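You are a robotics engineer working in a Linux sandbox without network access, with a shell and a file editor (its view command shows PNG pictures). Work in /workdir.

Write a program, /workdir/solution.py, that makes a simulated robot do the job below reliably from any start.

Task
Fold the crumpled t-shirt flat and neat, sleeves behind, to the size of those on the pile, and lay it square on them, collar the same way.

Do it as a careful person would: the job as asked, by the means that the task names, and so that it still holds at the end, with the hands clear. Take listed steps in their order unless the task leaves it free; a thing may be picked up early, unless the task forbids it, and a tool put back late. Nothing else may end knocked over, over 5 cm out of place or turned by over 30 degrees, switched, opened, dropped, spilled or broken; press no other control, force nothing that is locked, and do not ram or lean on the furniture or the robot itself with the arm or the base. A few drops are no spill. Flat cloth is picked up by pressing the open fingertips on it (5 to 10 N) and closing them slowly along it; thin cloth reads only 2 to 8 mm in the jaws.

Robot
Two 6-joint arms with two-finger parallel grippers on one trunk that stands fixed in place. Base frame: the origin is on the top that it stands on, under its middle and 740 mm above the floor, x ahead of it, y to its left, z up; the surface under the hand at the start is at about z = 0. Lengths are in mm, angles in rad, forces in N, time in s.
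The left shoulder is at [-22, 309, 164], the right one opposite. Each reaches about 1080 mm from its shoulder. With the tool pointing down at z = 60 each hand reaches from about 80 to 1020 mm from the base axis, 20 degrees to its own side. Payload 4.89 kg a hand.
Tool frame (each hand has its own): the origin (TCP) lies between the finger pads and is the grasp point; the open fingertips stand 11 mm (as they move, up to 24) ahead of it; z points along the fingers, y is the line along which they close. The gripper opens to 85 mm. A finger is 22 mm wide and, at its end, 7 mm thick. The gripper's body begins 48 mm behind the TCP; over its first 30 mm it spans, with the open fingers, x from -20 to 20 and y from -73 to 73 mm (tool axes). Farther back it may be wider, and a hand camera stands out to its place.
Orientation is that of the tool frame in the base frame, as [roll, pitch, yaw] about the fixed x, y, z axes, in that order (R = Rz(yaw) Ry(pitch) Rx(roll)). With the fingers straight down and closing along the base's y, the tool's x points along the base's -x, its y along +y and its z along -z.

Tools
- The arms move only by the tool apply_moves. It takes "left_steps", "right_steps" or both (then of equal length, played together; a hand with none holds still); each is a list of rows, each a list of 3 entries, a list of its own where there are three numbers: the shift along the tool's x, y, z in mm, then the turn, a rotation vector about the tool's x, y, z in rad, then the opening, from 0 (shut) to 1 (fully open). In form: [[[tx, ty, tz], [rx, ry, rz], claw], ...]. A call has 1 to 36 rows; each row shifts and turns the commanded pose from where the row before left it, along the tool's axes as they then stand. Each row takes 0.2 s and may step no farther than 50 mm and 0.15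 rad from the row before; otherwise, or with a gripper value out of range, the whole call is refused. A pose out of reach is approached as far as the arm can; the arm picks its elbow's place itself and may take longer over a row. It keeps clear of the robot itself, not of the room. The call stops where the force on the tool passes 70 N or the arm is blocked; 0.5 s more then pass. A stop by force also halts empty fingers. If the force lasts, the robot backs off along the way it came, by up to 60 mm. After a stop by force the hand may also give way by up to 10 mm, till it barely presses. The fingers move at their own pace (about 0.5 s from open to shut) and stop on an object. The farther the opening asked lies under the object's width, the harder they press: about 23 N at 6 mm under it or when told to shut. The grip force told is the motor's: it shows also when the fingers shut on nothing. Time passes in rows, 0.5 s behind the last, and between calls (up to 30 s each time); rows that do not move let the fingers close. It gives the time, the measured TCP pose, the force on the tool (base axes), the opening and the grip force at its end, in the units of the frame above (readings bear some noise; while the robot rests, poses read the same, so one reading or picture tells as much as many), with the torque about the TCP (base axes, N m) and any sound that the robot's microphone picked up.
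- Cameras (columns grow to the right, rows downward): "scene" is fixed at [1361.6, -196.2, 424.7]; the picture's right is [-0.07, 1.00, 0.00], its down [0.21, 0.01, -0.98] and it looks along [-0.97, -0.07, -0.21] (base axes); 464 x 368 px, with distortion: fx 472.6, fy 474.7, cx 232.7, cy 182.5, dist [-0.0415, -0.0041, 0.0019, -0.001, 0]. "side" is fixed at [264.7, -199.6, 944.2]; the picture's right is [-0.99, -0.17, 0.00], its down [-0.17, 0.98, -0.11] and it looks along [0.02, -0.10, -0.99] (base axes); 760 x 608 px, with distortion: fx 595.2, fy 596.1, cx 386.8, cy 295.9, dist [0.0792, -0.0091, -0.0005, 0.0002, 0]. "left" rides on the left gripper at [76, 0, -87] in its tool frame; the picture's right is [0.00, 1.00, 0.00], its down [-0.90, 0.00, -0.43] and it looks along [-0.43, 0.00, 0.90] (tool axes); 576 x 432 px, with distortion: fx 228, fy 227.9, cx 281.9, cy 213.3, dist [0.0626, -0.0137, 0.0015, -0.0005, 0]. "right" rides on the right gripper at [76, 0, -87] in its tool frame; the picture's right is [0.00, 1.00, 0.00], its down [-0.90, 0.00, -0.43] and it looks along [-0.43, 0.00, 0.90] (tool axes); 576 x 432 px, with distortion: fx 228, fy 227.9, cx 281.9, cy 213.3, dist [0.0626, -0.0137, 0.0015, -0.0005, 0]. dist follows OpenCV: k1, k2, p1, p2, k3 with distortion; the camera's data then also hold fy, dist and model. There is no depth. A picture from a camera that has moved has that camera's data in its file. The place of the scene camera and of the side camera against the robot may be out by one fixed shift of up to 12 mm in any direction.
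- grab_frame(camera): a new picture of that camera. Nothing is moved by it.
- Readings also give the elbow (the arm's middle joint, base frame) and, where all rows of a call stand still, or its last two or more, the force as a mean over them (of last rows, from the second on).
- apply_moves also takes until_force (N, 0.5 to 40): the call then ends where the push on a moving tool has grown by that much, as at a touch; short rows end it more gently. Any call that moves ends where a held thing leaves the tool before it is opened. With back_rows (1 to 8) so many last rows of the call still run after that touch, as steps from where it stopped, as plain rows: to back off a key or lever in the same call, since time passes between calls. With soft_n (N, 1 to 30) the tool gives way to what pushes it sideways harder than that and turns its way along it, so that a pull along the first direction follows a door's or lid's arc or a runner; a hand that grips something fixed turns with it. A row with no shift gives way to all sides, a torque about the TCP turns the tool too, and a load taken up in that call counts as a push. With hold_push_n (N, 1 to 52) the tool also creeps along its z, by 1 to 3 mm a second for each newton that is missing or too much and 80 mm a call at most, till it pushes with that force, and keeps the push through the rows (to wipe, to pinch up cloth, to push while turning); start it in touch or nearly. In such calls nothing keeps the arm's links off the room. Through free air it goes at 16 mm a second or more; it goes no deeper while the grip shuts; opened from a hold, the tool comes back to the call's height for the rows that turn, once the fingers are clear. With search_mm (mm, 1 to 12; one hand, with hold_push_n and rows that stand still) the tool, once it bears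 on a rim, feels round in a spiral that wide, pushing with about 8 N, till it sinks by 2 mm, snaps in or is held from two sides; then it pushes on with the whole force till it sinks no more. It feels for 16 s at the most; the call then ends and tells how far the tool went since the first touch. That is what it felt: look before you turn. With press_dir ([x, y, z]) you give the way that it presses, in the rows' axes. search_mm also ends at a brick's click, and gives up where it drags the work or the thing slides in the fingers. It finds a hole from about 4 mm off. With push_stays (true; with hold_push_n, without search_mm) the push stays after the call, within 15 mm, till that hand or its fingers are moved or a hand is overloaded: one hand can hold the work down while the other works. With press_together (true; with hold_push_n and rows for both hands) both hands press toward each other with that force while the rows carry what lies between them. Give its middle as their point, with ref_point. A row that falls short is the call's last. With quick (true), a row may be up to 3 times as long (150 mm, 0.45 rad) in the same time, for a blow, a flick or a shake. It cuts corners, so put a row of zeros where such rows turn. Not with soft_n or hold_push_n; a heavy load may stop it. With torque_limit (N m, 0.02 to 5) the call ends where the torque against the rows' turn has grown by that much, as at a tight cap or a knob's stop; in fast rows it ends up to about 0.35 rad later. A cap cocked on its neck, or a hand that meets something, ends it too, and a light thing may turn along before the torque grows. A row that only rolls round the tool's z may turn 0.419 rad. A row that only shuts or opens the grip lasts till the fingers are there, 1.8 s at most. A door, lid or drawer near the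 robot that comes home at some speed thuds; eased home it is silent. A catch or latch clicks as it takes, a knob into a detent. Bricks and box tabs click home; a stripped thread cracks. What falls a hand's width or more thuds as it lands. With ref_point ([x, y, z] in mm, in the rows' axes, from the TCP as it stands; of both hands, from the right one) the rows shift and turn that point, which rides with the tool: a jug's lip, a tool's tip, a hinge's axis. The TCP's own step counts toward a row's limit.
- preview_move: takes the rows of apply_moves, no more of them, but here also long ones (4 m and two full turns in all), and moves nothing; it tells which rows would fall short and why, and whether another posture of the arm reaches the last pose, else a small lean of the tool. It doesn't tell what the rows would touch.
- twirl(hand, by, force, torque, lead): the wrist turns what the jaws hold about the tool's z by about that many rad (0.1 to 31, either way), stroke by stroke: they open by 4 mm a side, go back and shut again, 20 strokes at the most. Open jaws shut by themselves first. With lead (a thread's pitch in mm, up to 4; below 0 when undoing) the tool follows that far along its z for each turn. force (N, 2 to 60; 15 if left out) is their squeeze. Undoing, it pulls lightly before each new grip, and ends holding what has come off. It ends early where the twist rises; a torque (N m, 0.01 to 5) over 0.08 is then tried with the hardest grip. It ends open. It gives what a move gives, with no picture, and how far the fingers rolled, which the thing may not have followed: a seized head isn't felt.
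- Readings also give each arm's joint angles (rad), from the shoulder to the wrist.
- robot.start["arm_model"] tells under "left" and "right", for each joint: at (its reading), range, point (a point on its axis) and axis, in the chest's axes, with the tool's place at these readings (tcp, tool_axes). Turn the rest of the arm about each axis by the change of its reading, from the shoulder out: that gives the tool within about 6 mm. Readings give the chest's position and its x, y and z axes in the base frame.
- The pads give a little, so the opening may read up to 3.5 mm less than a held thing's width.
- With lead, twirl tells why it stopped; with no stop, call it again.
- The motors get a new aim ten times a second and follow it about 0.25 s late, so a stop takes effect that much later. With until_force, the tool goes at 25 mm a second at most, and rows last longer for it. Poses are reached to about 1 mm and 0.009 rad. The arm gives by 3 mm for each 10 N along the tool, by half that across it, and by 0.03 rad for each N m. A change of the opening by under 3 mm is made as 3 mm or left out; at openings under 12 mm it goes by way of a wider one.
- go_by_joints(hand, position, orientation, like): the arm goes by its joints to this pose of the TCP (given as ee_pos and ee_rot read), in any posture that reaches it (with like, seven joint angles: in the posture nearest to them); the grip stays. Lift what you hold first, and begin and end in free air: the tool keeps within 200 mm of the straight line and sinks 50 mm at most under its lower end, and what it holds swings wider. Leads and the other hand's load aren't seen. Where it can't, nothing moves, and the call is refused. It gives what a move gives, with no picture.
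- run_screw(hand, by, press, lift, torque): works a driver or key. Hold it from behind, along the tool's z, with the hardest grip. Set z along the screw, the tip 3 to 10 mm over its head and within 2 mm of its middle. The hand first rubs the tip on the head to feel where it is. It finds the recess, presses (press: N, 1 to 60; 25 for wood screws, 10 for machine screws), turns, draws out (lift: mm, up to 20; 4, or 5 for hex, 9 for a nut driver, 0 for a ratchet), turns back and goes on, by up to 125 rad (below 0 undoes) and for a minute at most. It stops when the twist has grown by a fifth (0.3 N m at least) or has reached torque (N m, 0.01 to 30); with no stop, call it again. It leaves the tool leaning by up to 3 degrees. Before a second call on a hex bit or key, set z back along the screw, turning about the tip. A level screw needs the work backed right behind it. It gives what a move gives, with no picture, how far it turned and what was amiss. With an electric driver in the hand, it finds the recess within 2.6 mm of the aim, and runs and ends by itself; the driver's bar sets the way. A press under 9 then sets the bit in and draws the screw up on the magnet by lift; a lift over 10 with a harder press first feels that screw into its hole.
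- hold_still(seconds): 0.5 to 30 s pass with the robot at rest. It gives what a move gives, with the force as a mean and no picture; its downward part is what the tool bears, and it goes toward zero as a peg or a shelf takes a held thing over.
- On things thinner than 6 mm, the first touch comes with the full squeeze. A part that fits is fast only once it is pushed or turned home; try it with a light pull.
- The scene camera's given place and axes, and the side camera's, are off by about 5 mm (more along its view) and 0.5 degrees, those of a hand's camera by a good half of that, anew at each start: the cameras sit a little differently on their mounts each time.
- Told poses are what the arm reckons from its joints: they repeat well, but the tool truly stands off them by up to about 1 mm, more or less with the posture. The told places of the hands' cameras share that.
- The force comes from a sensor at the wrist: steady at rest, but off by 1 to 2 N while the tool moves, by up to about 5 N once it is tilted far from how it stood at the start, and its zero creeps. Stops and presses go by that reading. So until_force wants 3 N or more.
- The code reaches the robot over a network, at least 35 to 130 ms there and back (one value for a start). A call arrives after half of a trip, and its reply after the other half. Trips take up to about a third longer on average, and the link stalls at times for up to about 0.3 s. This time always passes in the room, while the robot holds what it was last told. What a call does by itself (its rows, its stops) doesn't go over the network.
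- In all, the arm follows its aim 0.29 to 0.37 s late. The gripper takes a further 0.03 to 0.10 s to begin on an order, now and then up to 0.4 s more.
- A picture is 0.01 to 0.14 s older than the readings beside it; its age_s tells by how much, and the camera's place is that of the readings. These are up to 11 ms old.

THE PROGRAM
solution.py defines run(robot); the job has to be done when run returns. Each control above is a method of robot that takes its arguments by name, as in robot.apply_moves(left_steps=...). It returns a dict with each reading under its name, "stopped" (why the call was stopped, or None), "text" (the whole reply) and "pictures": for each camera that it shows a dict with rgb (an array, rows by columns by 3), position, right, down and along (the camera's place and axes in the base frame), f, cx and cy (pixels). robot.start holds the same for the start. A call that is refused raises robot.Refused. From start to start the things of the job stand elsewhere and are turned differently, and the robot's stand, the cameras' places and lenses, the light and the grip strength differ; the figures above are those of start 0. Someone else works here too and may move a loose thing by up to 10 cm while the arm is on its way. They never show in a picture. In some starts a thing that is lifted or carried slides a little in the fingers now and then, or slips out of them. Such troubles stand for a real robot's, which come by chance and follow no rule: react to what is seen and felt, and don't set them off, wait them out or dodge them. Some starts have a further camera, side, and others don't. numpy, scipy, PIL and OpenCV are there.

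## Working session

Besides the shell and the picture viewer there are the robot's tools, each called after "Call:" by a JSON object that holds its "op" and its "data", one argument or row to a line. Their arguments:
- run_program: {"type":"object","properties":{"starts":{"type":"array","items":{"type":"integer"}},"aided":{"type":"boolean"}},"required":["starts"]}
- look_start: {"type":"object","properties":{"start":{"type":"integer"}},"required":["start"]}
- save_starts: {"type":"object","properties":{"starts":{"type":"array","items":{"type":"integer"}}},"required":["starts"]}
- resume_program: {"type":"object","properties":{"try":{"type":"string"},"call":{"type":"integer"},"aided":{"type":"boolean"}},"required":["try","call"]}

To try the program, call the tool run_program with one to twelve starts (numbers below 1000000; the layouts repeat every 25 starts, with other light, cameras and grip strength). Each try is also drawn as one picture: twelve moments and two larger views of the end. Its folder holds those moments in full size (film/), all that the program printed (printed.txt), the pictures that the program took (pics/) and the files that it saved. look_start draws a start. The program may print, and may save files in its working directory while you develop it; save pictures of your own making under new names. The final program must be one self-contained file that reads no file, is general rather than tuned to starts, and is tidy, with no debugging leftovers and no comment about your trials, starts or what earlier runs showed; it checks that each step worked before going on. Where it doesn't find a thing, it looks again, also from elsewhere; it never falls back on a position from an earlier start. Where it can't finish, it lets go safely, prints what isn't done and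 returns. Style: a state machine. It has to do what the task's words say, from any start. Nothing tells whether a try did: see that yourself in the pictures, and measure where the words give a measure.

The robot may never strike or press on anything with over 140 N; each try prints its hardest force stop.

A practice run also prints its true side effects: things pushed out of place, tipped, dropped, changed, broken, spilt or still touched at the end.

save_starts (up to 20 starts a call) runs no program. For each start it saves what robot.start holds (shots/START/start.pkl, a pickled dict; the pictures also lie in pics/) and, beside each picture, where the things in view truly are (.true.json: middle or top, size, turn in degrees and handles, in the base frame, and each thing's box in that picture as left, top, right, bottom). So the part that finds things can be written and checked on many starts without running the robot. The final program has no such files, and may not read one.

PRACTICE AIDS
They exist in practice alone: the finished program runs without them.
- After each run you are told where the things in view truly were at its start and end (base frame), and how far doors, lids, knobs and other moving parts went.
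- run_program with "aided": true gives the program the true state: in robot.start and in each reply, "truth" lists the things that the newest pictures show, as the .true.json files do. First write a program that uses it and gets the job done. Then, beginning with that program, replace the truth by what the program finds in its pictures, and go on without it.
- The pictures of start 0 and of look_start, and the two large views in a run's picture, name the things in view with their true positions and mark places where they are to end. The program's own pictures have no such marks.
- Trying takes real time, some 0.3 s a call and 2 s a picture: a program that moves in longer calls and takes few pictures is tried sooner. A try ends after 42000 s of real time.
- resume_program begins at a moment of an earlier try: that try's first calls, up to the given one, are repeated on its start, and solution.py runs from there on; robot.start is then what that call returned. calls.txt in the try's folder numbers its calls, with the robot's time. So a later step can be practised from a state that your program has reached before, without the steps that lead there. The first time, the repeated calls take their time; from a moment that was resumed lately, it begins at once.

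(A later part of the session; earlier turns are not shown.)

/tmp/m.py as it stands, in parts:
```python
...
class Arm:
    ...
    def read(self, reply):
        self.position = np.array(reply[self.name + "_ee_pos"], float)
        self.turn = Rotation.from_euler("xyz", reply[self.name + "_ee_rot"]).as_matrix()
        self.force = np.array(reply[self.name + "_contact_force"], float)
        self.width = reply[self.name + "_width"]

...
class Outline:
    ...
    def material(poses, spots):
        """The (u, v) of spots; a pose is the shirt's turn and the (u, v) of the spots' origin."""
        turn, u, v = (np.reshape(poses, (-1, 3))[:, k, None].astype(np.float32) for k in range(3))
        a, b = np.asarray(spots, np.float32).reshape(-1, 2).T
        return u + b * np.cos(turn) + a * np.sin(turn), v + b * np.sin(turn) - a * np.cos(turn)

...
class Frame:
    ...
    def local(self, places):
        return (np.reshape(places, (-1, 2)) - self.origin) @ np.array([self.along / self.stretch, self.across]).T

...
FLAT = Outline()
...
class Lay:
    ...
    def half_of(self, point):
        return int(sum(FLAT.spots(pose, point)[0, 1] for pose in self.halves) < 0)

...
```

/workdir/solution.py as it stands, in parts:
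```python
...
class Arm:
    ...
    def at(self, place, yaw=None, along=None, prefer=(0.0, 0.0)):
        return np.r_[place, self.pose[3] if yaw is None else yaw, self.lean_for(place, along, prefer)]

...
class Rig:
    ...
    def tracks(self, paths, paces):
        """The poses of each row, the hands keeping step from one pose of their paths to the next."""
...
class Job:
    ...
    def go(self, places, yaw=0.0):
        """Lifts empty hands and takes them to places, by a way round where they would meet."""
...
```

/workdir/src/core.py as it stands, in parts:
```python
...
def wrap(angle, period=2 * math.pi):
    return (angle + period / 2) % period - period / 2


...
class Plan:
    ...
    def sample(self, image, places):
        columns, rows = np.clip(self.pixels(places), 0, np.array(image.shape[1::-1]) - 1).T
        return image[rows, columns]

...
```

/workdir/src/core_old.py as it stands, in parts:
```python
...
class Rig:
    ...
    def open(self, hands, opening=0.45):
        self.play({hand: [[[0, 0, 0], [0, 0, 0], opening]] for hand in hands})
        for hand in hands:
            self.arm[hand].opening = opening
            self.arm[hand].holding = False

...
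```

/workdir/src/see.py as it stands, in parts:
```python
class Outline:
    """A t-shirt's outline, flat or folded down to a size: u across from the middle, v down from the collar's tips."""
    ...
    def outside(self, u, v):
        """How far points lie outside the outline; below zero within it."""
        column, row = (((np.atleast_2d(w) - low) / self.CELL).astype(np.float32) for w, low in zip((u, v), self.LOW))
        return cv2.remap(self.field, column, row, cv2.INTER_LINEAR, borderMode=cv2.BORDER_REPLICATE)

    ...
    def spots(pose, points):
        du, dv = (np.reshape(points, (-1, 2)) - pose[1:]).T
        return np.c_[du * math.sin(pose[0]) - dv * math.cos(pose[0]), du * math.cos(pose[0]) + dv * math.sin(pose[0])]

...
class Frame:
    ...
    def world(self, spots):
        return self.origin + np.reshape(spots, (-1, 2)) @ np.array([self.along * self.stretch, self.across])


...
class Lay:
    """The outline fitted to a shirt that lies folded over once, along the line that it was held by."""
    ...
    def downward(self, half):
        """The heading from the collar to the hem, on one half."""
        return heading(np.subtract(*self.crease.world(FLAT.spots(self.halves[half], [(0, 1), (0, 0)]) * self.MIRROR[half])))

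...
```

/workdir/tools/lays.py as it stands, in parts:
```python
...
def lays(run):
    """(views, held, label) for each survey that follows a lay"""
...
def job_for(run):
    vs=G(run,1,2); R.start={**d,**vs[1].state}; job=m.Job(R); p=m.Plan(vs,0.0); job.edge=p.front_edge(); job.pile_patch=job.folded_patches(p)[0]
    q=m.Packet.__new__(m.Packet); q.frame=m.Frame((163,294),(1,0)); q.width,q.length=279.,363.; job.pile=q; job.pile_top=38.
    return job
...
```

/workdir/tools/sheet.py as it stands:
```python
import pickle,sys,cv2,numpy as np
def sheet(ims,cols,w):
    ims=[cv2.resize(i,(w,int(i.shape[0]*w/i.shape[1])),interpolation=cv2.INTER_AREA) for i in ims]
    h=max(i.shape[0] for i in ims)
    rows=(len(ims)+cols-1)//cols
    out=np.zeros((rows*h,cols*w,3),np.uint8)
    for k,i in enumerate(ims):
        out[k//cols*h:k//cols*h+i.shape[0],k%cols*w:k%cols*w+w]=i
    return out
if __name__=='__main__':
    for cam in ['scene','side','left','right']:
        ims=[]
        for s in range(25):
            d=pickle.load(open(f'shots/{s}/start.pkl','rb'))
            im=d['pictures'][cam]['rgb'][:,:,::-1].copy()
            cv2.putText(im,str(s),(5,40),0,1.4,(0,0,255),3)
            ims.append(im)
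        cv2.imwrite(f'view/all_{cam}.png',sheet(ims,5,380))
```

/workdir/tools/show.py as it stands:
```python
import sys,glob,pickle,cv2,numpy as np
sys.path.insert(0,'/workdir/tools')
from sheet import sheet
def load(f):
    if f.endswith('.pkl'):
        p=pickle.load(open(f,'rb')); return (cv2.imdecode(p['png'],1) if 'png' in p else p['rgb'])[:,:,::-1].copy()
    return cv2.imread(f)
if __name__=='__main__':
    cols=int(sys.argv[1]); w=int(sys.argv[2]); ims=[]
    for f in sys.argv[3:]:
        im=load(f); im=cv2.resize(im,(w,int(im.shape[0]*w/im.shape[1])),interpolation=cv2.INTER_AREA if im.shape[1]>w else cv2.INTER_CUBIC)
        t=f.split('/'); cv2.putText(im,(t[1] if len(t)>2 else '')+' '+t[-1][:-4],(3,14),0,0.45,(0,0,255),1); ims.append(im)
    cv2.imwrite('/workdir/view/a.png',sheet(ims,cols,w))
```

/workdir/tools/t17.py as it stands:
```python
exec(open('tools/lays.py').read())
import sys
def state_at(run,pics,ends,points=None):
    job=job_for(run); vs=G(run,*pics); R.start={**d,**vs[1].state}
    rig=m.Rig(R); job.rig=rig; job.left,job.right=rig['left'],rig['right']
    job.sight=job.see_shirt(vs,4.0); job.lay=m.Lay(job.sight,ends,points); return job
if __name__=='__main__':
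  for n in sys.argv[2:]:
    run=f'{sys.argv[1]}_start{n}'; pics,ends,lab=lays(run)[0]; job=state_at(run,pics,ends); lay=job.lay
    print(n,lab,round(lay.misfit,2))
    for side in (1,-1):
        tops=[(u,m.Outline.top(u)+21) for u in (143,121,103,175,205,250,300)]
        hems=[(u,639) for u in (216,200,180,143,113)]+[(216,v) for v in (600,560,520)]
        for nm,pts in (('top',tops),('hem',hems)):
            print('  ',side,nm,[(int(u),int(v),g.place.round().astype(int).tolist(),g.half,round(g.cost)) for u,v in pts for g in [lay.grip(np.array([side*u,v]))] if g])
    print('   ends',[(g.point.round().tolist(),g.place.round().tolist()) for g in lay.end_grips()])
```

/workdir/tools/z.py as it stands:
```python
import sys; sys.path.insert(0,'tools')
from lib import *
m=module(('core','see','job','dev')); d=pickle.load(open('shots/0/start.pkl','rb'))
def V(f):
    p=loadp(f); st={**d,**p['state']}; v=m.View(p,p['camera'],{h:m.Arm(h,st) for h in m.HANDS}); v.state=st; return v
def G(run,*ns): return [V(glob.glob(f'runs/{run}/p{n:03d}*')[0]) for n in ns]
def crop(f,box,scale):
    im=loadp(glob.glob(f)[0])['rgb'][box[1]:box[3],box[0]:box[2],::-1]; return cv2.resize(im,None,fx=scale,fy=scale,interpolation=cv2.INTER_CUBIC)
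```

View /workdir/view/a.png

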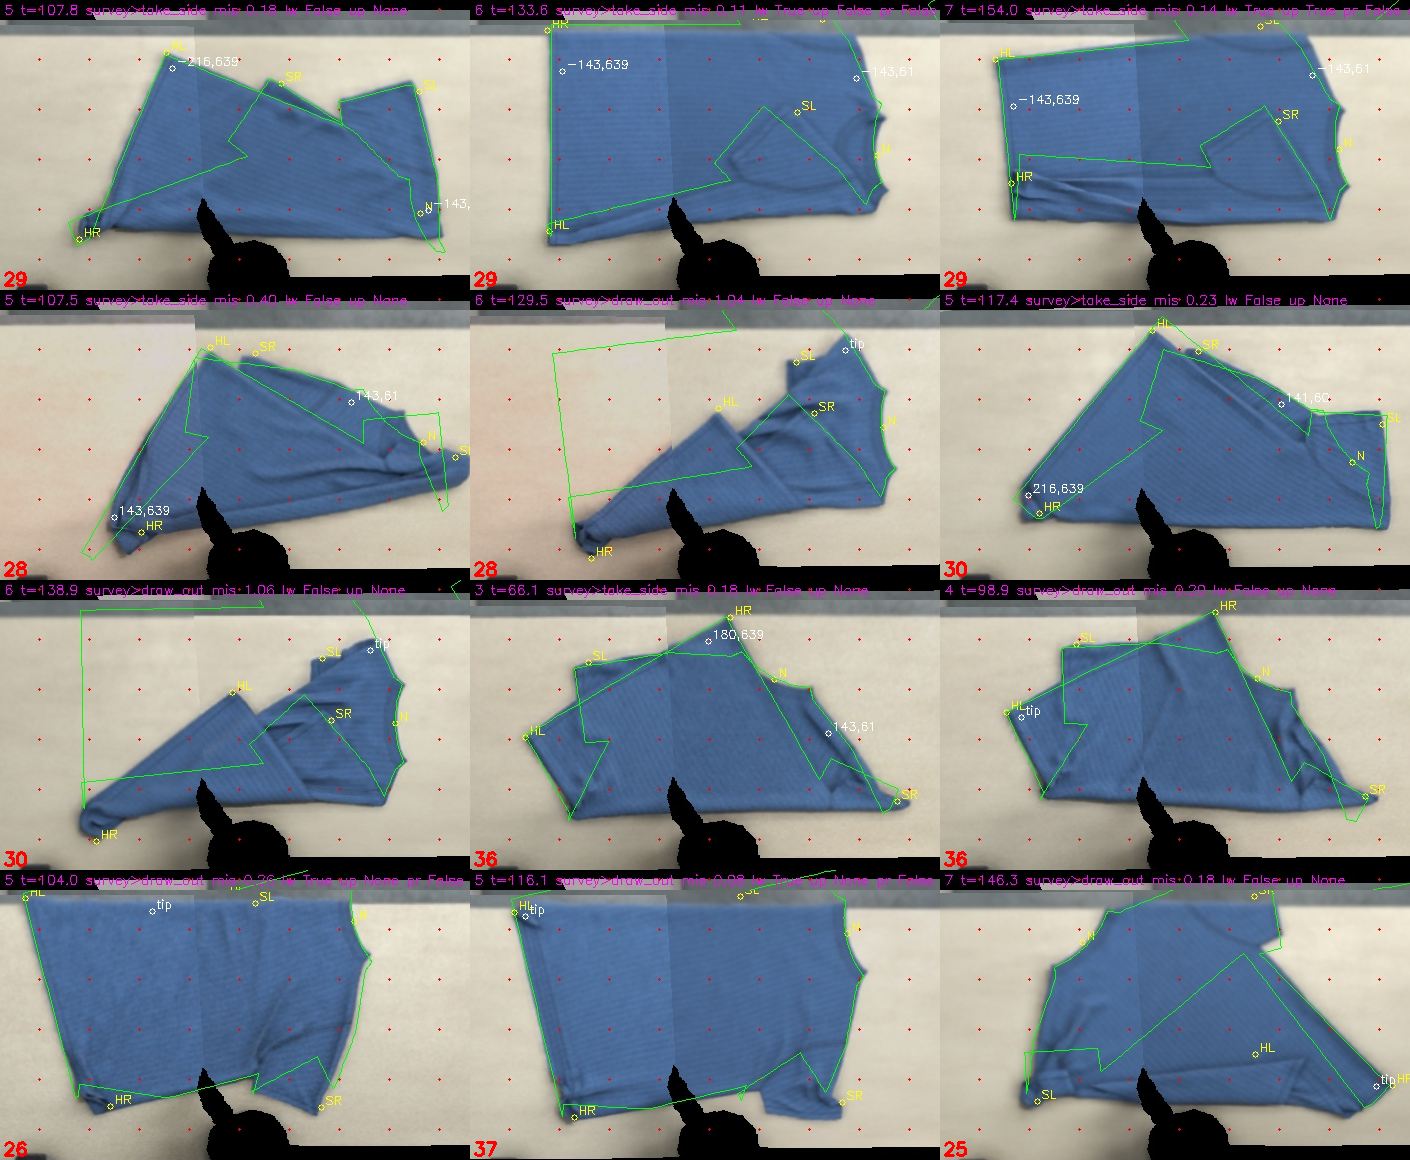

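```bash
cd /workdir; sed -n '/107.8 survey/,$p' runs/019_start29/log.txt | cut -c1-200; ls runs/019_start29/film; cat > tools/t18.py <<'E'
exec(open('tools/z.py').read())
a=crop('runs/019_start29/p016*',(120,60,520,330),2.2); b=crop('runs/019_start29/p017*',(60,60,460,330),2.2)
cv2.imwrite('view/a.png',np.vstack([a,b]))
E
ls runs/019_start29/*.pkl | tail -4; python3 tools/t18.py
```

```text
#46 [ 4178] t=107.8 survey n=10  L[299 -79 558] w35.7 F[0.1 0.0 -0.9] R[329 -578 558] w35.3 F[-0.7 -0.4 -0.5] 
#47 pic 12 left survey ([[140, -79, 39], [515, -254, 7], [437, -760, 1], [453, -483, 1], [192, -761, 2]], 0.56)
#48 pic 13 right survey ([[140, -79, 39], [515, -254, 7], [437, -760, 1], [453, -483, 1], [192, -761, 2]], 0.56)
   halves [[2.79, 19.0, 335.0], [2.75, 75.0, 297.0]] 1.015
   5 t=107.8 survey>take_side mis 0.18 lw False up None
-- take_side at call 48
#49 [ 4209] t=112.0 take_side n=12  L[481 -265 28] w35.7 F[-0.4 -0.5 -0.1] R[198 -777 28] w35.7 F[-0.7 -0.1 0.6] 
#50 [ 4690] t=120.5 take_side n=9 push L[481 -265 25] w3.1 F[0.3 -0.6 7.4] R[198 -777 27] w5.9 F[-0.7 0.0 6.7] 
-- spread at call 50
#51 [ 4804] t=123.3 spread n=10  L[604 -50 566] w3.1 F[0.1 -1.4 -1.3] R[603 -647 567] w3.5 F[-1.2 0.3 -1.1] 
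#52 [ 4835] t=124.3 spread n=1  L[603 -42 565] w3.1 F[0.5 -1.1 -1.2] R[603 -656 567] w3.5 F[-0.5 0.4 -1.3] 
#53 [ 5039] t=129.6 spread n=23  L[137 -101 34] w3.1 F[1.2 0.2 0.3] R[204 -709 34] w3.5 F[0.4 -0.2 0.4] 
#54 [ 5079] t=130.7 spread n=1  L[137 -101 34] w36.4 F[0.6 0.0 -0.6] R[204 -709 34] w35.7 F[-0.3 -0.4 -0.3] 
-- survey at call 54
#55 [ 5115] t=133.6 survey n=10  L[301 -78 557] w36.4 F[-0.1 0.1 -0.2] R[328 -579 556] w35.7 F[-0.9 0.2 -0.5] 
#56 pic 14 left survey ([[558, -76, -24], [157, -80, 9], [394, -576, 6], [580, -626, -118], [309, -736, 2]], 0.74)
#57 pic 15 right survey ([[558, -76, -24], [157, -80, 9], [394, -576, 6], [580, -626, -118], [309, -736, 2]], 0.74)
   halves [[-3.26, 161.0, 339.0], [-3.26, 161.0, 339.0]] 1.0
   6 t=133.6 survey>take_side mis 0.11 lw True up False pr False cr [197. 115.]
-- take_side at call 57
#58 [ 5138] t=137.3 take_side n=10  L[476 -105 26] w36.4 F[-0.3 -0.1 -0.1] R[462 -693 27] w35.7 F[-0.6 -0.2 0.1] 
#59 [ 5264] t=140.2 take_side n=9 push L[477 -105 26] w2.8 F[-1.4 -0.8 8.3] R[462 -694 26] w3.1 F[0.8 -0.4 6.4] 
-- spread at call 59
#60 [ 5387] t=143.0 spread n=9  L[603 -48 566] w2.4 F[0.1 -1.0 -1.6] R[602 -649 567] w3.1 F[-1.1 0.5 -1.3] 
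#61 [ 5418] t=143.9 spread n=1  L[604 -40 566] w2.4 F[0.8 -2.6 -1.1] R[601 -658 567] w3.1 F[-0.8 2.6 -1.7] 
#62 [ 5627] t=149.3 spread n=23  L[137 -100 35] w2.4 F[1.2 -1.2 0.1] R[204 -712 34] w3.1 F[0.0 0.8 0.4] 
#63 [ 5672] t=150.4 spread n=1  L[137 -101 34] w35.7 F[0.2 -0.4 -0.7] R[204 -712 34] w36.0 F[-0.3 -0.7 -1.0] 
-- survey at call 63
#64 [ 5725] t=154.0 survey n=10  L[300 -78 557] w35.7 F[0.4 -0.7 0.0] R[328 -579 556] w36.0 F[-0.6 -0.1 -0.6] 
#65 pic 16 left survey ([[253, -64, 9], [501, -32, 2], [567, -561, -110], [377, -598, 7], [321, -719, 2]], 0.7)
#66 pic 17 right survey ([[253, -64, 9], [501, -32, 2], [567, -561, -110], [377, -598, 7], [321, -719, 2]], 0.7)
   halves [[-3.04, 122.0, 331.0], [-3.08, 124.0, 331.0]] 1.015
   7 t=154.0 survey>take_side mis 0.14 lw True up True pr False cr [ 87. 147.]
END Enough()
Tue Dec 29 13:53:58 2026
00_0s.png
01_13s.png
02_26s.png
03_32s.png
04_47s.png
05_64s.png
06_78s.png
07_94s.png
08_112s.png
09_120s.png
10_137s.png
11_154s.png
runs/019_start29/p014_survey_left.pkl
runs/019_start29/p015_survey_right.pkl
runs/019_start29/p016_survey_left.pkl
runs/019_start29/p017_survey_right.pkl
```

View /workdir/view/a.png

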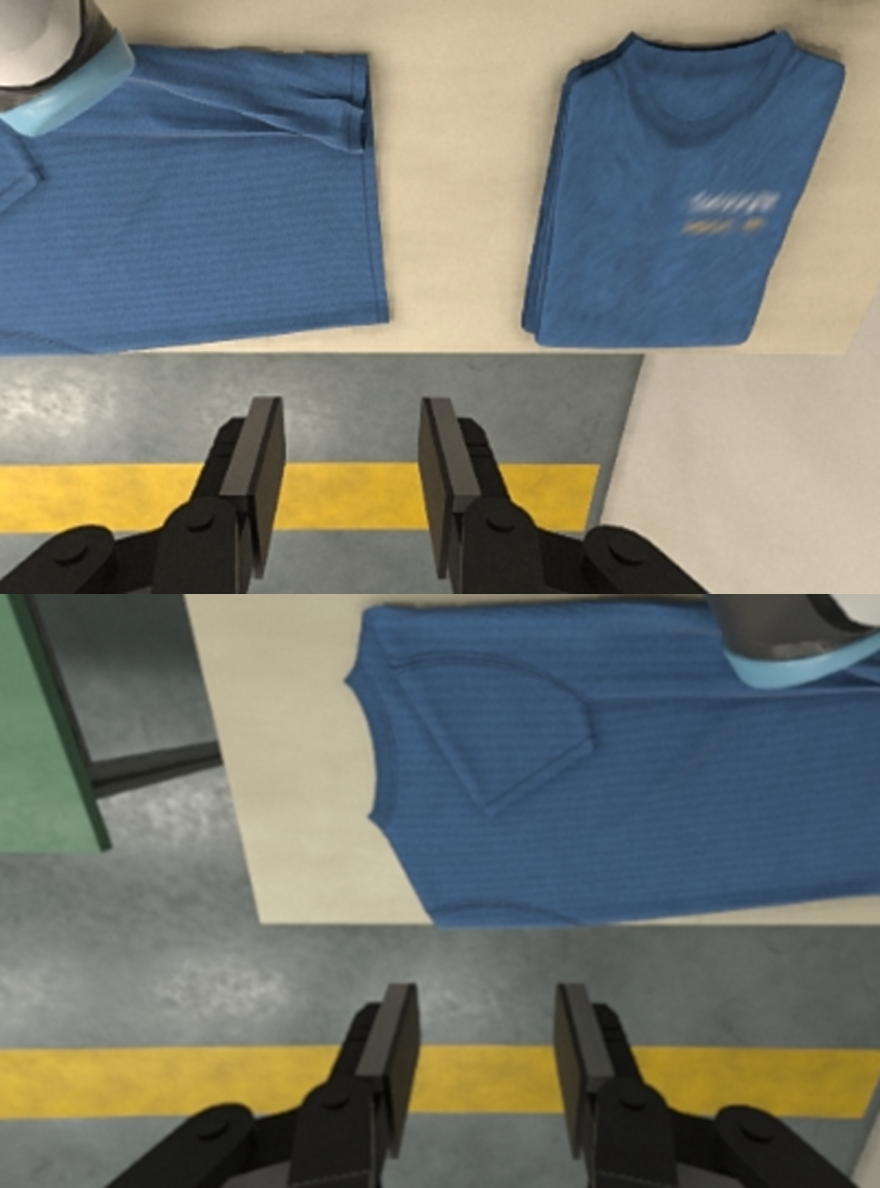

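```bash
cd /workdir; ls -d runs/00[4-9]* runs/01[0-5]* | tr '\n' ' '; echo; d=$(ls -d runs/008_* | head -1); grep -n "hems *=\|hem_points\|LENGTH - 2" $d/solution.py | head; for d in runs/008_*; do echo "== $d $(grep -E 'survey>' $d/log.txt | sed 's/.*survey>//' | cut -c1-60 | tr '\n' '|')"; done | cut -c1-330; grep -n "def spread" -A32 $(ls -d runs/008_* | head -1)/solution.py | cut -c1-170
```

```text
runs/004_start0 runs/005_start0 runs/005_start1 runs/005_start2 runs/006_start0 runs/007_start0 runs/007_start1 runs/007_start10 runs/007_start11 runs/007_start12 runs/007_start2 runs/007_start3 runs/007_start4 runs/007_start5 runs/007_start6 runs/007_start8 runs/007_start9 runs/008_start0 runs/008_start1 runs/008_start10 runs/008_start11 runs/008_start12 runs/008_start2 runs/008_start3 runs/008_start4 runs/008_start5 runs/008_start6 runs/008_start8 runs/008_start9 runs/009_start12 runs/010_start8 runs/011_start12 runs/012_start12 runs/013_start12 runs/014_start12 runs/015_start12 
761:            hems = [(u, Outline.LENGTH - 19) for u in (fold, fold - 30, 180, 216)] + [(216, v) for v in (600, 560, 520)]
762:            tops, hems = ([grip for grip in (self.lay.grip(np.array([side * u, v])) for u, v in points) if grip] for points in (tops, hems))
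872:            corner = lay.locate(np.array([side * u, Outline.LENGTH - 22]))[0]
== runs/008_start0 draw_out|take_side mis 0.16 lw False up False cr 257 226|take_side mis 0.15 lw False up False cr 258 226|take_side mis 0.15 lw False up False cr 262 231|take_side mis 0.15 lw False up False cr 260 226|take_side mis 0.15 lw False up False cr 262 222|
== runs/008_start1 draw_out|take_side mis 0.26 lw False up True cr 190 286|take_side mis 0.26 lw False up True cr 294 239|take_side mis 0.26 lw False up True cr 292 241|
== runs/008_start10 draw_out|take_side mis 0.31 lw False up True cr 239 329|take_side mis 0.35 lw False up True cr 236 339|take_side mis 0.32 lw False up True cr 241 334|take_side mis 0.32 lw False up True cr 242 339|draw_out mis 0.48 lw False up False cr 7 164|draw_out|
== runs/008_start11 draw_out|draw_out|
== runs/008_start12 draw_out|take_side mis 0.25 lw False up True cr 336 377|take_side mis 0.25 lw False up True cr 334 377|take_side mis 0.24 lw False up True cr 345 383|take_side mis 0.23 lw False up True cr 345 382|take_side mis 0.23 lw False up True cr 344 381|take_side mis 0.23 lw False up True cr 349 385|
== runs/008_start2 draw_out|take_side mis 0.31 lw False up False cr 223 220|take_side mis 0.31 lw False up False cr 223 219|take_side mis 0.30 lw False up False cr 223 220|take_side mis 0.30 lw False up False cr 224 222|take_side mis 0.30 lw False up False cr 224 222|
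== runs/008_start3 draw_out|draw_out|take_side mis 0.30 lw False up True cr 278 345|take_side mis 0.33 lw False up True cr 269 338|take_side mis 0.32 lw False up True cr 273 344|take_side mis 0.32 lw False up True cr 280 349|take_side mis 0.32 lw False up True cr 280 355|
== runs/008_start4 draw_out|draw_out mis 0.57 lw False up False cr 339 191|take_side mis 0.15 lw False up False cr 206 204|take_side mis 0.16 lw False up False cr 276 250|take_side mis 0.15 lw False up False cr 275 250|
== runs/008_start5 draw_out|
== runs/008_start6 draw_out|take_side mis 0.23 lw False up False cr 281 279|take_side mis 0.23 lw False up False cr 284 279|take_side mis 0.22 lw False up False cr 285 278|take_side mis 0.22 lw False up False cr 283 277|take_side mis 0.22 lw False up False cr 281 273|draw_out mis 0.55 lw False up False cr 1 215|
== runs/008_start8 draw_out|take_side mis 0.13 lw False up False cr 243 219|take_side mis 0.14 lw False up False cr 242 218|take_side mis 0.14 lw False up False cr 243 219|take_side mis 0.14 lw False up False cr 240 216|draw_out mis 0.94 lw False up False cr 50 41|draw_out mis 0.12 lw False up False cr 333 235|
== runs/008_start9 draw_out|take_side mis 0.35 lw False up False cr 453 558|
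840:    def spread(self):
841-        """Hangs the shirt from both hands beyond the table's edge, and drags it back over the edge to lie flat."""
842-        span, most = self.span
843-        beyond = self.edge + 85
844-        middle = -300 if self.grips is None else -330
845-        rise = [np.r_[arm.pose[:2] + 0.25 * (np.array([beyond, middle + way * span / 2]) - arm.pose[:2]), 260]
846-                for arm, way in ((self.left, 1), (self.right, -1))]
847-        self.rig.move({arm.name: [arm.at(place, 0.75 * arm.pose[3] - 0.25 * QUARTER),
848-                                  arm.at([beyond - 30, middle + way * span / 2, 570], -QUARTER, along=(1, 0))]
849-                       for arm, place, way in zip((self.left, self.right), rise, (1, -1))}, pace=75)
850-        if most > span:
851-            self.stretch(most)
852-        span = dist(self.left.pose, self.right.pose)
853-        line = direction(QUARTER + (self.SKEW if self.turning_over else 0))
854-        pile_side = self.pile.frame.origin[1] - self.pile.width / 2
855-        left = min(max(span - 675, -85), pile_side - 100)
856-        ends = [np.array([self.NEAR_LINE, -420]) + line * ((left + 420) / line[1] - back) for back in (0, span - 5)]
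857-        paths = [[[beyond, ends[0][1] + 45 - back, 490], [beyond - 20, ends[0][1] + 45 - back, 70], [*end, 37]]
858-                 for end, back in zip(ends, (0, span))]
859-        self.carry(*paths, [70, 70, 52])
860-        self.let_go()
861-        self.held = ends
862-        return self.survey
863-
864-    def fold_far_side(self):
865-        """The shirt lies on its face with the near side folded in: turns the far side and its sleeve over."""
866-        lay, side, crease = self.lay, self.lay.far_side(), self.lay.crease
867-        for u in (285, 275, 265, 255, 245, 235):
868-            sleeve = lay.locate(np.array([side * u, Outline.top(u) + 26]))[0]
869-            if sleeve[0] < self.edge - 22:
870-                break
871-        for u in (220, 210, 200, 190):
872-            corner = lay.locate(np.array([side * u, Outline.LENGTH - 22]))[0]
```

```bash
cd /workdir; for r in 009_start12 010_start8 011_start12 012_start12; do echo "== $r"; grep -E "survey>|take_shoulders>|spread n=(1|[12][0-9]) |take_side n=9" runs/$r/log.txt | cut -c1-170 | head -14; done; python3 tools/show.py 2 690 runs/009_start12/v0[1-4].jpg runs/010_start8/v0[1-4].jpg
```

```text
== 009_start12
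== 010_start8
== 011_start12
   1 t=51.7 survey>take_side mis 0.25 lw False up True cr 339 382
#4 [  142] t=58.6 take_side n=9 push L[449 -332 27] w2.9 F[-1.2 1.5 7.2] R[321 -685 27] w2.9 F[0.9 0.3 7.9] 
#5 [  284] t=62.2 spread n=10  L[605 -55 566] w2.9 F[-0.1 -1.7 -1.2] R[606 -606 567] w2.9 F[0.2 0.1 -0.8] 
#6 [  339] t=64.0 spread n=1  L[606 -30 566] w2.9 F[0.2 -2.3 -1.3] R[606 -630 567] w2.9 F[0.3 1.3 -0.4] 
#7 [  370] t=65.0 spread n=1  L[606 -27 566] w2.9 F[-0.1 -3.0 -0.9] R[606 -634 567] w2.9 F[-0.2 1.6 -1.0] 
#10 [  498] t=69.5 spread n=18  L[171 -68 34] w2.9 F[0.8 -0.6 0.9] R[172 -668 34] w2.9 F[0.1 1.6 0.6] 
#11 [  541] t=70.7 spread n=1  L[171 -68 33] w35.6 F[0.3 0.0 0.2] R[172 -669 35] w35.6 F[0.0 1.6 -0.5] 
   2 t=73.6 survey>take_side mis 0.15 lw True up False cr 149 137
== 012_start12
   1 t=51.7 survey>take_side mis 0.25 lw False up True cr 339 382
#4 [  305] t=61.4 take_side n=9 push L[449 -332 27] w2.9 F[-1.4 1.2 7.1] R[321 -684 27] w2.9 F[-1.4 -0.3 6.1] 
#5 [  437] t=64.3 spread n=10  L[606 -42 567] w2.9 F[-0.3 -2.1 -1.3] R[606 -620 567] w2.9 F[-0.2 0.6 -0.6] 
#6 [  473] t=65.3 spread n=1  L[605 -18 566] w2.9 F[-0.1 -4.9 -1.2] R[606 -644 567] w2.9 F[0.8 2.8 -0.9] 
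#7 [  641] t=69.8 spread n=19  L[119 -50 35] w2.9 F[1.0 -1.9 0.5] R[206 -663 35] w2.9 F[0.4 3.0 0.5] 
#8 [  664] t=70.9 spread n=1  L[119 -50 34] w36.1 F[0.3 -0.2 -0.1] R[206 -664 34] w35.6 F[0.2 1.0 -0.2] 
   2 t=74.0 survey>fold_far_side mis 0.21 lw True up False cr 147 145
   3 t=106.8 take_shoulders>stack w 279 l 665 bulge 13 mis 4.5[ WARN:0@0.017] global loadsave.cpp:275 findDecoder imread_('runs/009_start12/v0[1-4].jpg'): can't open/read file: check file path/integrity
Traceback (most recent call last):
  File "/workdir/tools/show.py", line 11, in <module>
    im=load(f); im=cv2.resize(im,(w,int(im.shape[0]*w/im.shape[1])),interpolation=cv2.INTER_AREA if im.shape[1]>w else cv2.INTER_CUBIC)
                                        ^^^^^^^^
AttributeError: 'NoneType' object has no attribute 'shape'
```

View /workdir/view/a.png

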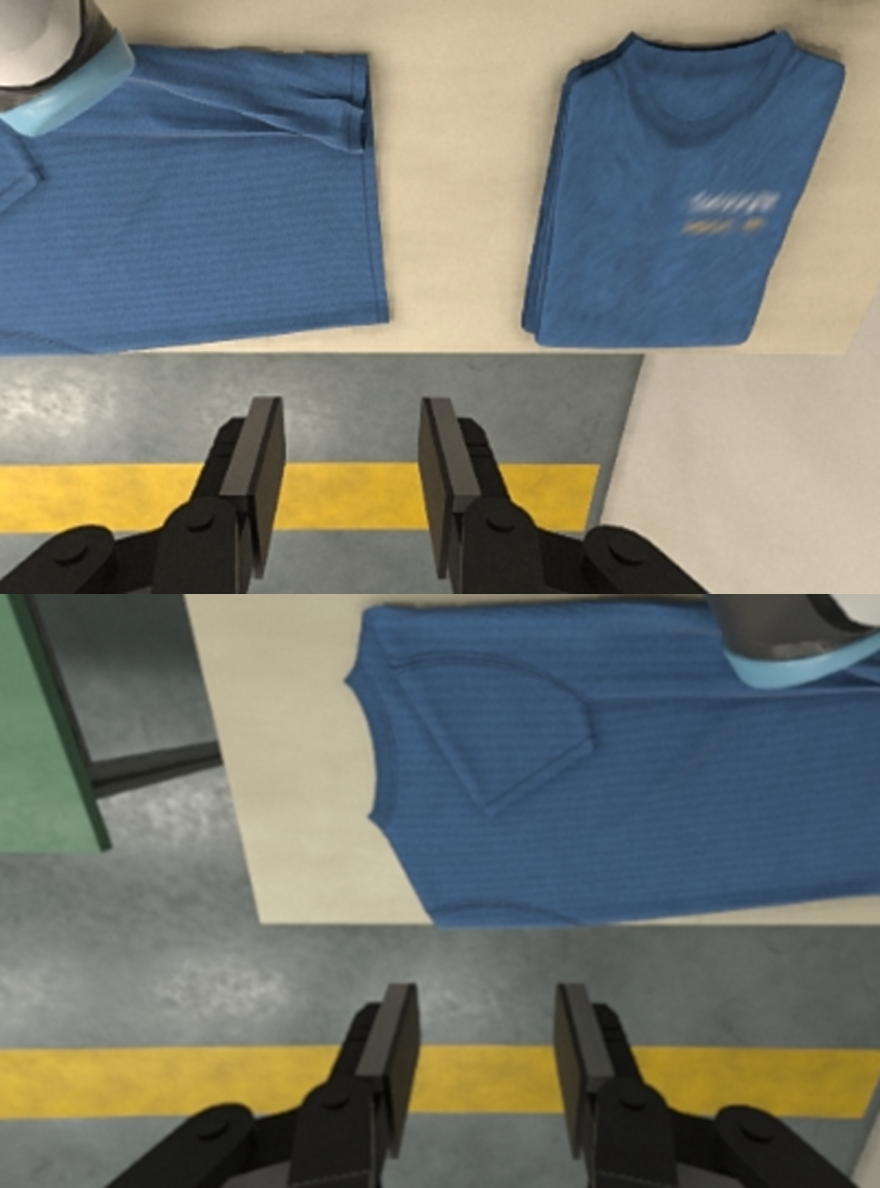

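```bash
cd /workdir; sed -n '62,65p' runs/019_start29/calls.txt | cut -c1-600; cat > tools/t18.py <<'E'
exec(open('tools/lays.py').read())
job=job_for('019_start29')
for ends in ([(137,-101,34),(204,-712,34)],[(172,-101,35),(172,-806,34)],[(204,-130,34),(137,-740,34)]):
    for arm,p in zip((job.left,job.right),ends): arm.pose=arm.at(p,-m.QUARTER,along=(1,0)); arm.width=36
    def mv(paths,pace):
        t=job.rig.tracks(paths,[pace]*max(map(len,paths.values())))
        for h in t: print(h,[np.r_[p[:3].round(),p[3:].round(2)].tolist() for p in t[h][:5]],len(t[h])-1)
    job.rig.move=mv; job.go(job.LOOKOUT)
E
python3 tools/t18.py; grep -n "def go" -A22 runs/012_start12/solution.py | head -40; grep -n "#9 \|#8 \|#7 " runs/012_start12/log.txt | cut -c1-200
```

```text
62 149.3 s apply_moves
63 150.4 s apply_moves
64 154.0 s apply_moves
65 154.1 s grab_frame
left [[137.0, -101.0, 34.0, -1.57, 0.0, 0.0], [137.0, -101.0, 85.0, -1.57, 0.0, 0.0], [218.0, -71.0, 123.0, -1.57, 0.0, 0.0], [299.0, -41.0, 162.0, -1.57, 0.0, 0.0], [380.0, -11.0, 200.0, -1.57, 0.0, 0.0]] 10
right [[204.0, -712.0, 34.0, -1.57, 0.0, 0.0], [204.0, -712.0, 85.0, -1.57, 0.0, 0.0], [263.0, -742.0, 123.0, -1.57, 0.0, 0.0], [321.0, -772.0, 162.0, -1.57, 0.0, 0.0], [380.0, -802.0, 200.0, -1.57, 0.0, 0.0]] 10
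left [[172.0, -101.0, 35.0, -1.57, 0.0, 0.0], [172.0, -101.0, 85.0, -1.57, 0.0, 0.0], [241.0, -71.0, 123.0, -1.57, 0.0, 0.0], [311.0, -41.0, 162.0, -1.57, 0.0, 0.0], [380.0, -11.0, 200.0, -1.57, 0.0, 0.0]] 10
right [[172.0, -806.0, 34.0, -1.57, 0.0, 0.0], [172.0, -806.0, 85.0, -1.57, 0.0, 0.0], [241.0, -836.0, 123.0, -1.57, 0.0, 0.0], [311.0, -866.0, 162.0, -1.57, 0.0, 0.0], [380.0, -896.0, 200.0, -1.57, 0.0, 0.0]] 10
left [[204.0, -130.0, 34.0, -1.57, 0.0, 0.0], [204.0, -130.0, 85.0, -1.57, 0.0, 0.0], [263.0, -100.0, 123.0, -1.57, 0.0, 0.0], [321.0, -70.0, 162.0, -1.57, 0.0, 0.0], [380.0, -40.0, 200.0, -1.57, 0.0, 0.0]] 10
right [[137.0, -740.0, 34.0, -1.57, 0.0, 0.0], [137.0, -740.0, 85.0, -1.57, 0.0, 0.0], [218.0, -770.0, 123.0, -1.57, 0.0, 0.0], [299.0, -800.0, 162.0, -1.57, 0.0, 0.0], [380.0, -830.0, 200.0, -1.57, 0.0, 0.0]] 10
617:    def go(self, places, yaw=0.0):
618-        """Lifts empty hands and takes them to places, one after the other where they would meet."""
619-        paths = {}
620-        for hand, place in places.items():
621-            arm = self.rig[hand]
622-            here = arm.pose[:3]
623-            clear = np.r_[here[:2] + 0.3 * (np.array(place[:2]) - here[:2]), max(here[2], 200)]
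624-            paths[hand] = [arm.at(np.r_[here[:2], max(here[2], 85)], prefer=arm.pose[4:]), arm.at(clear), arm.at(place, yaw)]
625-            if here[2] > 180:
626-                paths[hand] = paths[hand][2:]
627-        plans = [paths]
628-        for hand in paths if len(paths) == 2 else ():
629-            arm, first = self.rig[hand], paths[hand][:1] if len(paths[hand]) > 1 else []
630-            outward = arm.at([max(arm.pose[0], 380), arm.pose[1] + 90 * arm.side, max(arm.pose[2], 260)])
631-            plans.append({**paths, hand: first + [outward, paths[hand][-1]]})
632-            plans.append({**paths, hand: (first or [arm.pose]) * 3 + paths[hand]})
633-        self.rig.move(self.roomiest(plans), pace=95)
634-
635-    def roomiest(self, plans):
636-        rooms = []
637-        for plan in plans:
638-            rooms.append(self.rig.room(plan))
639-            if rooms[-1] > 35:
--
1106:    def go1(*a,**k): job.go=go
1107-    job.go=go1
1108-    job.strip_is_neat=lambda: True
1109-    job.measure_pile=lambda: True
1110-    def hanging():
1111-        for c in ('right','left','scene'): r.grab_frame(camera=c)
1112-    job.hanging=hanging
1113-    inspect=job.inspect
1114-    def inspect2():
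1115-        inspect(); r.grab_frame(camera='scene')
1116-    job.inspect=inspect2
1117-    let_go=job.let_go
1118-    def let_go2(*a):
1119-        if r.tag in('fold_far_side','stack'): hanging()
1120-        let_go(*a)
1121-    job.let_go=let_go2
13:#7 [  641] t=69.8 spread n=19  L[119 -50 35] w2.9 F[1.0 -1.9 0.5] R[206 -663 35] w2.9 F[0.4 3.0 0.5] 
14:#8 [  664] t=70.9 spread n=1  L[119 -50 34] w36.1 F[0.3 -0.2 -0.1] R[206 -664 34] w35.6 F[0.2 1.0 -0.2] 
16:#9 [  705] t=74.0 survey n=11  L[300 -80 557] w36.1 F[-0.2 0.2 -0.2] R[330 -582 557] w35.6 F[-0.6 0.6 -0.4] 
```

```bash
cd /workdir; cat > tools/t18.py <<'E'
exec(open('tools/t17.py').read().split("if __name__")[0])
ims=[]
for run,k in (('019_start25',0),('019_start26',0),('019_start30',1),('019_start29',1),('016_start13',0),('016_start16',0)):
    pics,ends,lab=lays(run)[k]; job=state_at(run,pics,ends); lay=job.lay; plan=job.sight.plan
    g=plan.colour.mean(2); g=cv2.GaussianBlur(g,(0,0),0.8)/np.maximum(cv2.GaussianBlur(g,(0,0),4),1e-3)
    im=np.clip(128+(g-1)*900,0,255).astype('u1'); im[job.sight.gap>-8]=255
    im=cv2.cvtColor(im[100:340,80:500][::-1,::-1].copy(),cv2.COLOR_GRAY2BGR); ims.append(cv2.resize(im,None,fx=1.65,fy=1.65,interpolation=cv2.INTER_CUBIC))
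    pr=plan.xy[(job.sight.gap<-8)&(plan.tint<0.5)&plan.seen]
    if len(pr)>20:
        h=lay.half_of((0,150)); u,v=m.FLAT.material(lay.halves[h],lay.crease.local(pr)*lay.MIRROR[h]); print(run,len(pr)*4,np.percentile(u,[2,98]),np.percentile(v,[2,98]))
cv2.imwrite('view/a.png',np.vstack([np.hstack(ims[i:i+2]) for i in (0,2,4)]))
E
python3 tools/t18.py
```

```text
016_start13 2060 [-101.60714233  -21.88853943] [168.97696411 208.79055176]
016_start16 2156 [-99.70824219 -18.83876106] [168.40795044 208.73336914]
```

View /workdir/view/a.png

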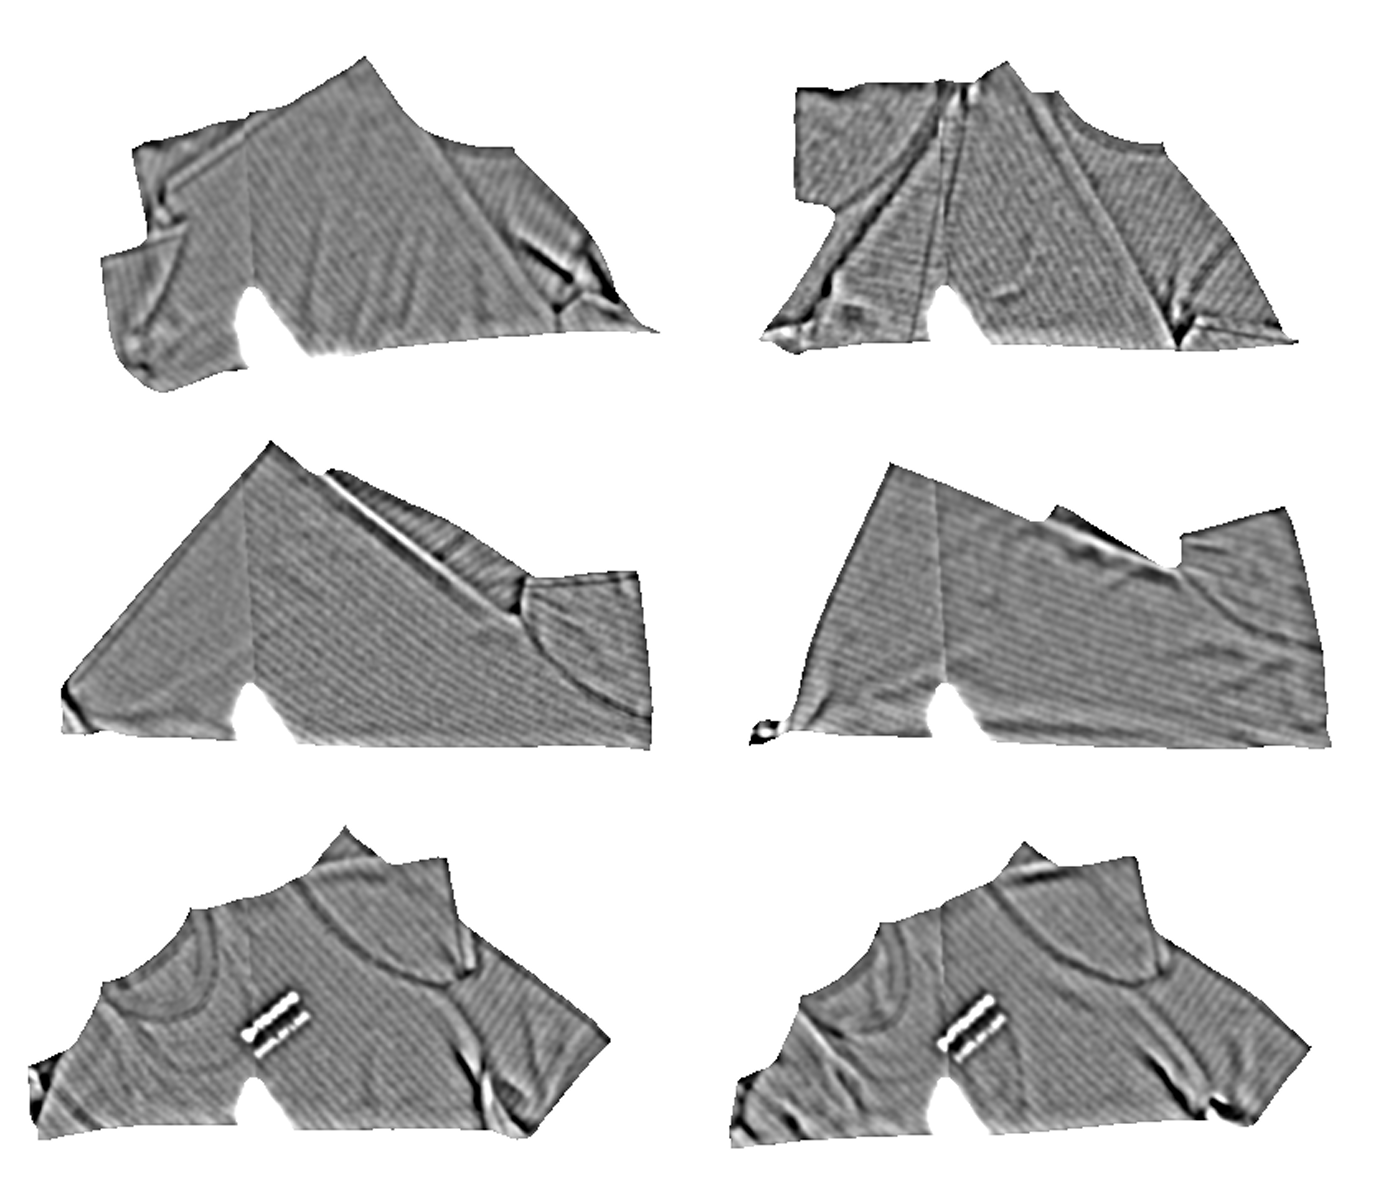

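```bash
cd /workdir; sed -n '300,350p' src/core.py; sed -n 1,12p src/see.py; cat > tools/cache.py <<'E'
exec(open('tools/t17.py').read().split("if __name__")[0])
def cached(run):
    """fitted lays of a run: list of (job,label,pics)"""
    f=f'/tmp/lay_{run}.pkl'; out=[]
    store=pickle.load(open(f,'rb')) if os.path.exists(f) else {}
    for k,(pics,ends,lab) in enumerate(lays(run)):
        if k in store:
            search=m.Lay.search
            def fake(self,k=k):
                h,mis,st=store[k]; self.crease.stretch=st; self.held[:,0]/=st; return h,mis
            m.Lay.search=fake; job=state_at(run,pics,ends); m.Lay.search=search
        else:
            job=state_at(run,pics,ends); store[k]=(job.lay.halves,job.lay.misfit,job.lay.crease.stretch); pickle.dump(store,open(f,'wb'))
        yield job,lab,pics
RUNS=[os.path.basename(p) for p in sorted(glob.glob('runs/019_*'))+sorted(glob.glob('runs/016_*'))]
E
cat > tools/t18.py <<'E'
exec(open('tools/cache.py').read())
ims=[]
for run in RUNS:
  for job,lab,pics in cached(run):
    lay=job.lay; plan=job.sight.plan
    if lay.misfit>0.52: continue
    g=plan.colour.mean(2); g=cv2.GaussianBlur(g,(0,0),0.6)/np.maximum(cv2.GaussianBlur(g,(0,0),3),1e-3)-1
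    on=(job.sight.gap<-10)&plan.seen; sp=lay.crease.local(plan.xy[on]); val=np.clip(g[on],-0.03,0.03)
    uv=[np.array(m.FLAT.material(lay.halves[h],sp*lay.MIRROR[h]))[:,0] for h in (0,1)]
    both=np.all([m.FLAT.outside(*x)[0]<-15 for x in uv],0)&(sp[:,1]>25)
    sc=[]
    for u,v in uv:
        b=np.unique((v[both]//2.5)+1000*(u[both]//70),return_inverse=True)[1]
        sc.append((np.bincount(b,val[both])**2/np.bincount(b)).sum()/max((val[both]**2).sum(),1e-9) if both.sum() else 0)
    h=lay.half_of(m.Outline.NECK); pose=lay.collar if lay.collar is not None else lay.halves[h]
    U,Vv=np.meshgrid(np.arange(-110,110,2.),np.arange(-10,140,2.))
    pl=lay.crease.world(m.FLAT.spots(pose,np.c_[U.ravel(),Vv.ravel()])*lay.MIRROR[h])
    im=np.clip(128+900*plan.sample(g.astype('f4'),pl).reshape(U.shape),0,255).astype('u1')
    im=cv2.cvtColor(im,cv2.COLOR_GRAY2BGR); cv2.putText(im,run[9:]+':'+lab.split()[0],(0,72),0,0.35,(0,0,255),1); ims.append(im)
    ang=np.degrees(m.wrap(lay.downward(0)-lay.downward(1),np.pi))
    print(run[2:],lab.split()[0],'mis %.2f'%lay.misfit,'n',both.sum(),'ang %.0f'%ang,'neckhalf',h,np.round(sc,2),'collar',lay.collar is not None)
ims+=[np.zeros_like(ims[0])]*(-len(ims)%11)
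cv2.imwrite('view/a.png',cv2.resize(np.vstack([np.hstack(ims[i:i+11]) for i in range(0,len(ims),11)]),None,fx=1.2,fy=1.2))
E
time python3 tools/t18.py | awk '{print}' | cut -c1-100 | grep -v "ang -\?[0-9] \|ang -\?[12][0-9] "
```

```text
            near = seen & (grid[..., 0] < self.WORK)
            if near.sum() < 500:
                continue
            colour = cv2.remap(cv2.GaussianBlur(view.rgb.astype(np.float32), (0, 0), 0.6) + 6, u, v, cv2.INTER_LINEAR)
            samples = colour[near][::7]
            colour /= np.median(samples[samples.sum(1) >= np.percentile(samples.sum(1), 75)], axis=0)
            ray = grid - view.place.astype(np.float32)
            worth = seen * np.abs(ray[..., 2]) * 1e6 / np.einsum("ijk,ijk->ij", ray, ray) ** 1.5
            better = worth > best
            best[better], self.colour[better] = worth[better], colour[better]
        self.seen = best > 0
        self.tint = np.log((self.colour[..., 2] + 1e-3) / (self.colour[..., 0] + 1e-3))
        self.blue = cv2.morphologyEx((self.tint > 0.5).astype(np.uint8), cv2.MORPH_OPEN, disc(1))

    def places(self, pixels):
        return self.LOW + np.asarray(pixels, float).reshape(-1, 2)[:, ::-1] * self.CELL

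    def pixels(self, places):
        return np.round((np.asarray(places, float).reshape(-1, 2) - self.LOW)[:, ::-1] / self.CELL).astype(np.int32)

    def sample(self, image, places):
        columns, rows = np.clip(self.pixels(places), 0, np.array(image.shape[1::-1]) - 1).T
        return image[rows, columns]

    def front_edge(self):
        """How far ahead the table ends: where the ground darkens most, in the median over its width."""
        light, ground = self.colour[..., 1], self.seen & (cv2.dilate(self.blue, disc(4)) == 0) & (self.xy[..., 0] > 300)
        fall = np.where(ground[:-6] & ground[6:], light[:-6] - light[6:], 0)
        columns = fall.max(0) > 0.15
        return float(np.median(self.xy[fall.argmax(0)[columns] + 3, 0, 0])) if columns.any() else math.inf


def disc(radius):
    return cv2.getStructuringElement(cv2.MORPH_ELLIPSE, (2 * radius + 1, 2 * radius + 1))


def signed_distance(inside):
    """The distance to a mask's border in cells, below zero within it."""
    within, without = (cv2.distanceTransform(m.astype(np.uint8), cv2.DIST_L2, 5) for m in (inside > 0, inside == 0))
    return np.where(inside > 0, 0.5 - within, without - 0.5).astype(np.float32)


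def patches(mask, least):
    """The mask's connected parts with their holes filled, the largest first."""
    contours = cv2.findContours(mask.astype(np.uint8), cv2.RETR_EXTERNAL, cv2.CHAIN_APPROX_NONE)[0]
    contours = sorted((c for c in contours if cv2.contourArea(c) * Plan.CELL ** 2 > least), key=cv2.contourArea)
    return [cv2.fillPoly(np.zeros(mask.shape, np.uint8), [c], 1) for c in contours[::-1]]


def rim(mask):
    return max(cv2.findContours(mask, cv2.RETR_EXTERNAL, cv2.CHAIN_APPROX_NONE)[0], key=len)[:, 0]


class Outline:
    """A t-shirt's outline, flat or folded down to a size: u across from the middle, v down from the collar's tips."""
    LENGTH, HALF, NECK = 660.0, 236.0, (0.0, 17.0)
    SIDE = np.array([(0, 17), (45, 12), (78, 0), (93, 18), (206, 68), (365, 185), (277, 307), (HALF, 283), (HALF, LENGTH)])
    CELL, LOW = 4.0, np.array([-1000.0, -700.0])
    AROUND = np.stack(np.meshgrid(*[[0, -1, 1]] * 3), -1).reshape(-1, 3) * [1 / 280, 1, 1]

    def __init__(self, width=None, length=LENGTH):
        side = self.SIDE if width is None else np.r_[self.SIDE[:4], [(width / 2, self.top(width / 2)), (width / 2, length)]]
        self.corners = np.r_[side, side[:0:-1] * [-1, 1]]Traceback (most recent call last):
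  File "/workdir/tools/t18.py", line 10, in <module>
    both=np.all([m.FLAT.outside(*x)[0]<-15 for x in uv],0)&(sp[:,1]>25)
                 ~~~~~~~~~~~~~~^^^^
  File "/tmp/m.py", line 370, in outside
    return cv2.remap(self.field, column, row, cv2.INTER_LINEAR, borderMode=cv2.BORDER_REPLICATE)
           ~~~~~~~~~^^^^^^^^^^^^^^^^^^^^^^^^^^^^^^^^^^^^^^^^^^^^^^^^^^^^^^^^^^^^^^^^^^^^^^^^^^^^
cv2.error: OpenCV(4.12.0) /io/opencv/modules/imgproc/src/imgwarp.cpp:1713: error: (-215:Assertion failed) dst.cols < SHRT_MAX && dst.rows < SHRT_MAX && src.cols < SHRT_MAX && src.rows < SHRT_MAX in function 'remap'


real	0m2.457s
user	0m2.180s
sys	0m0.316s
```

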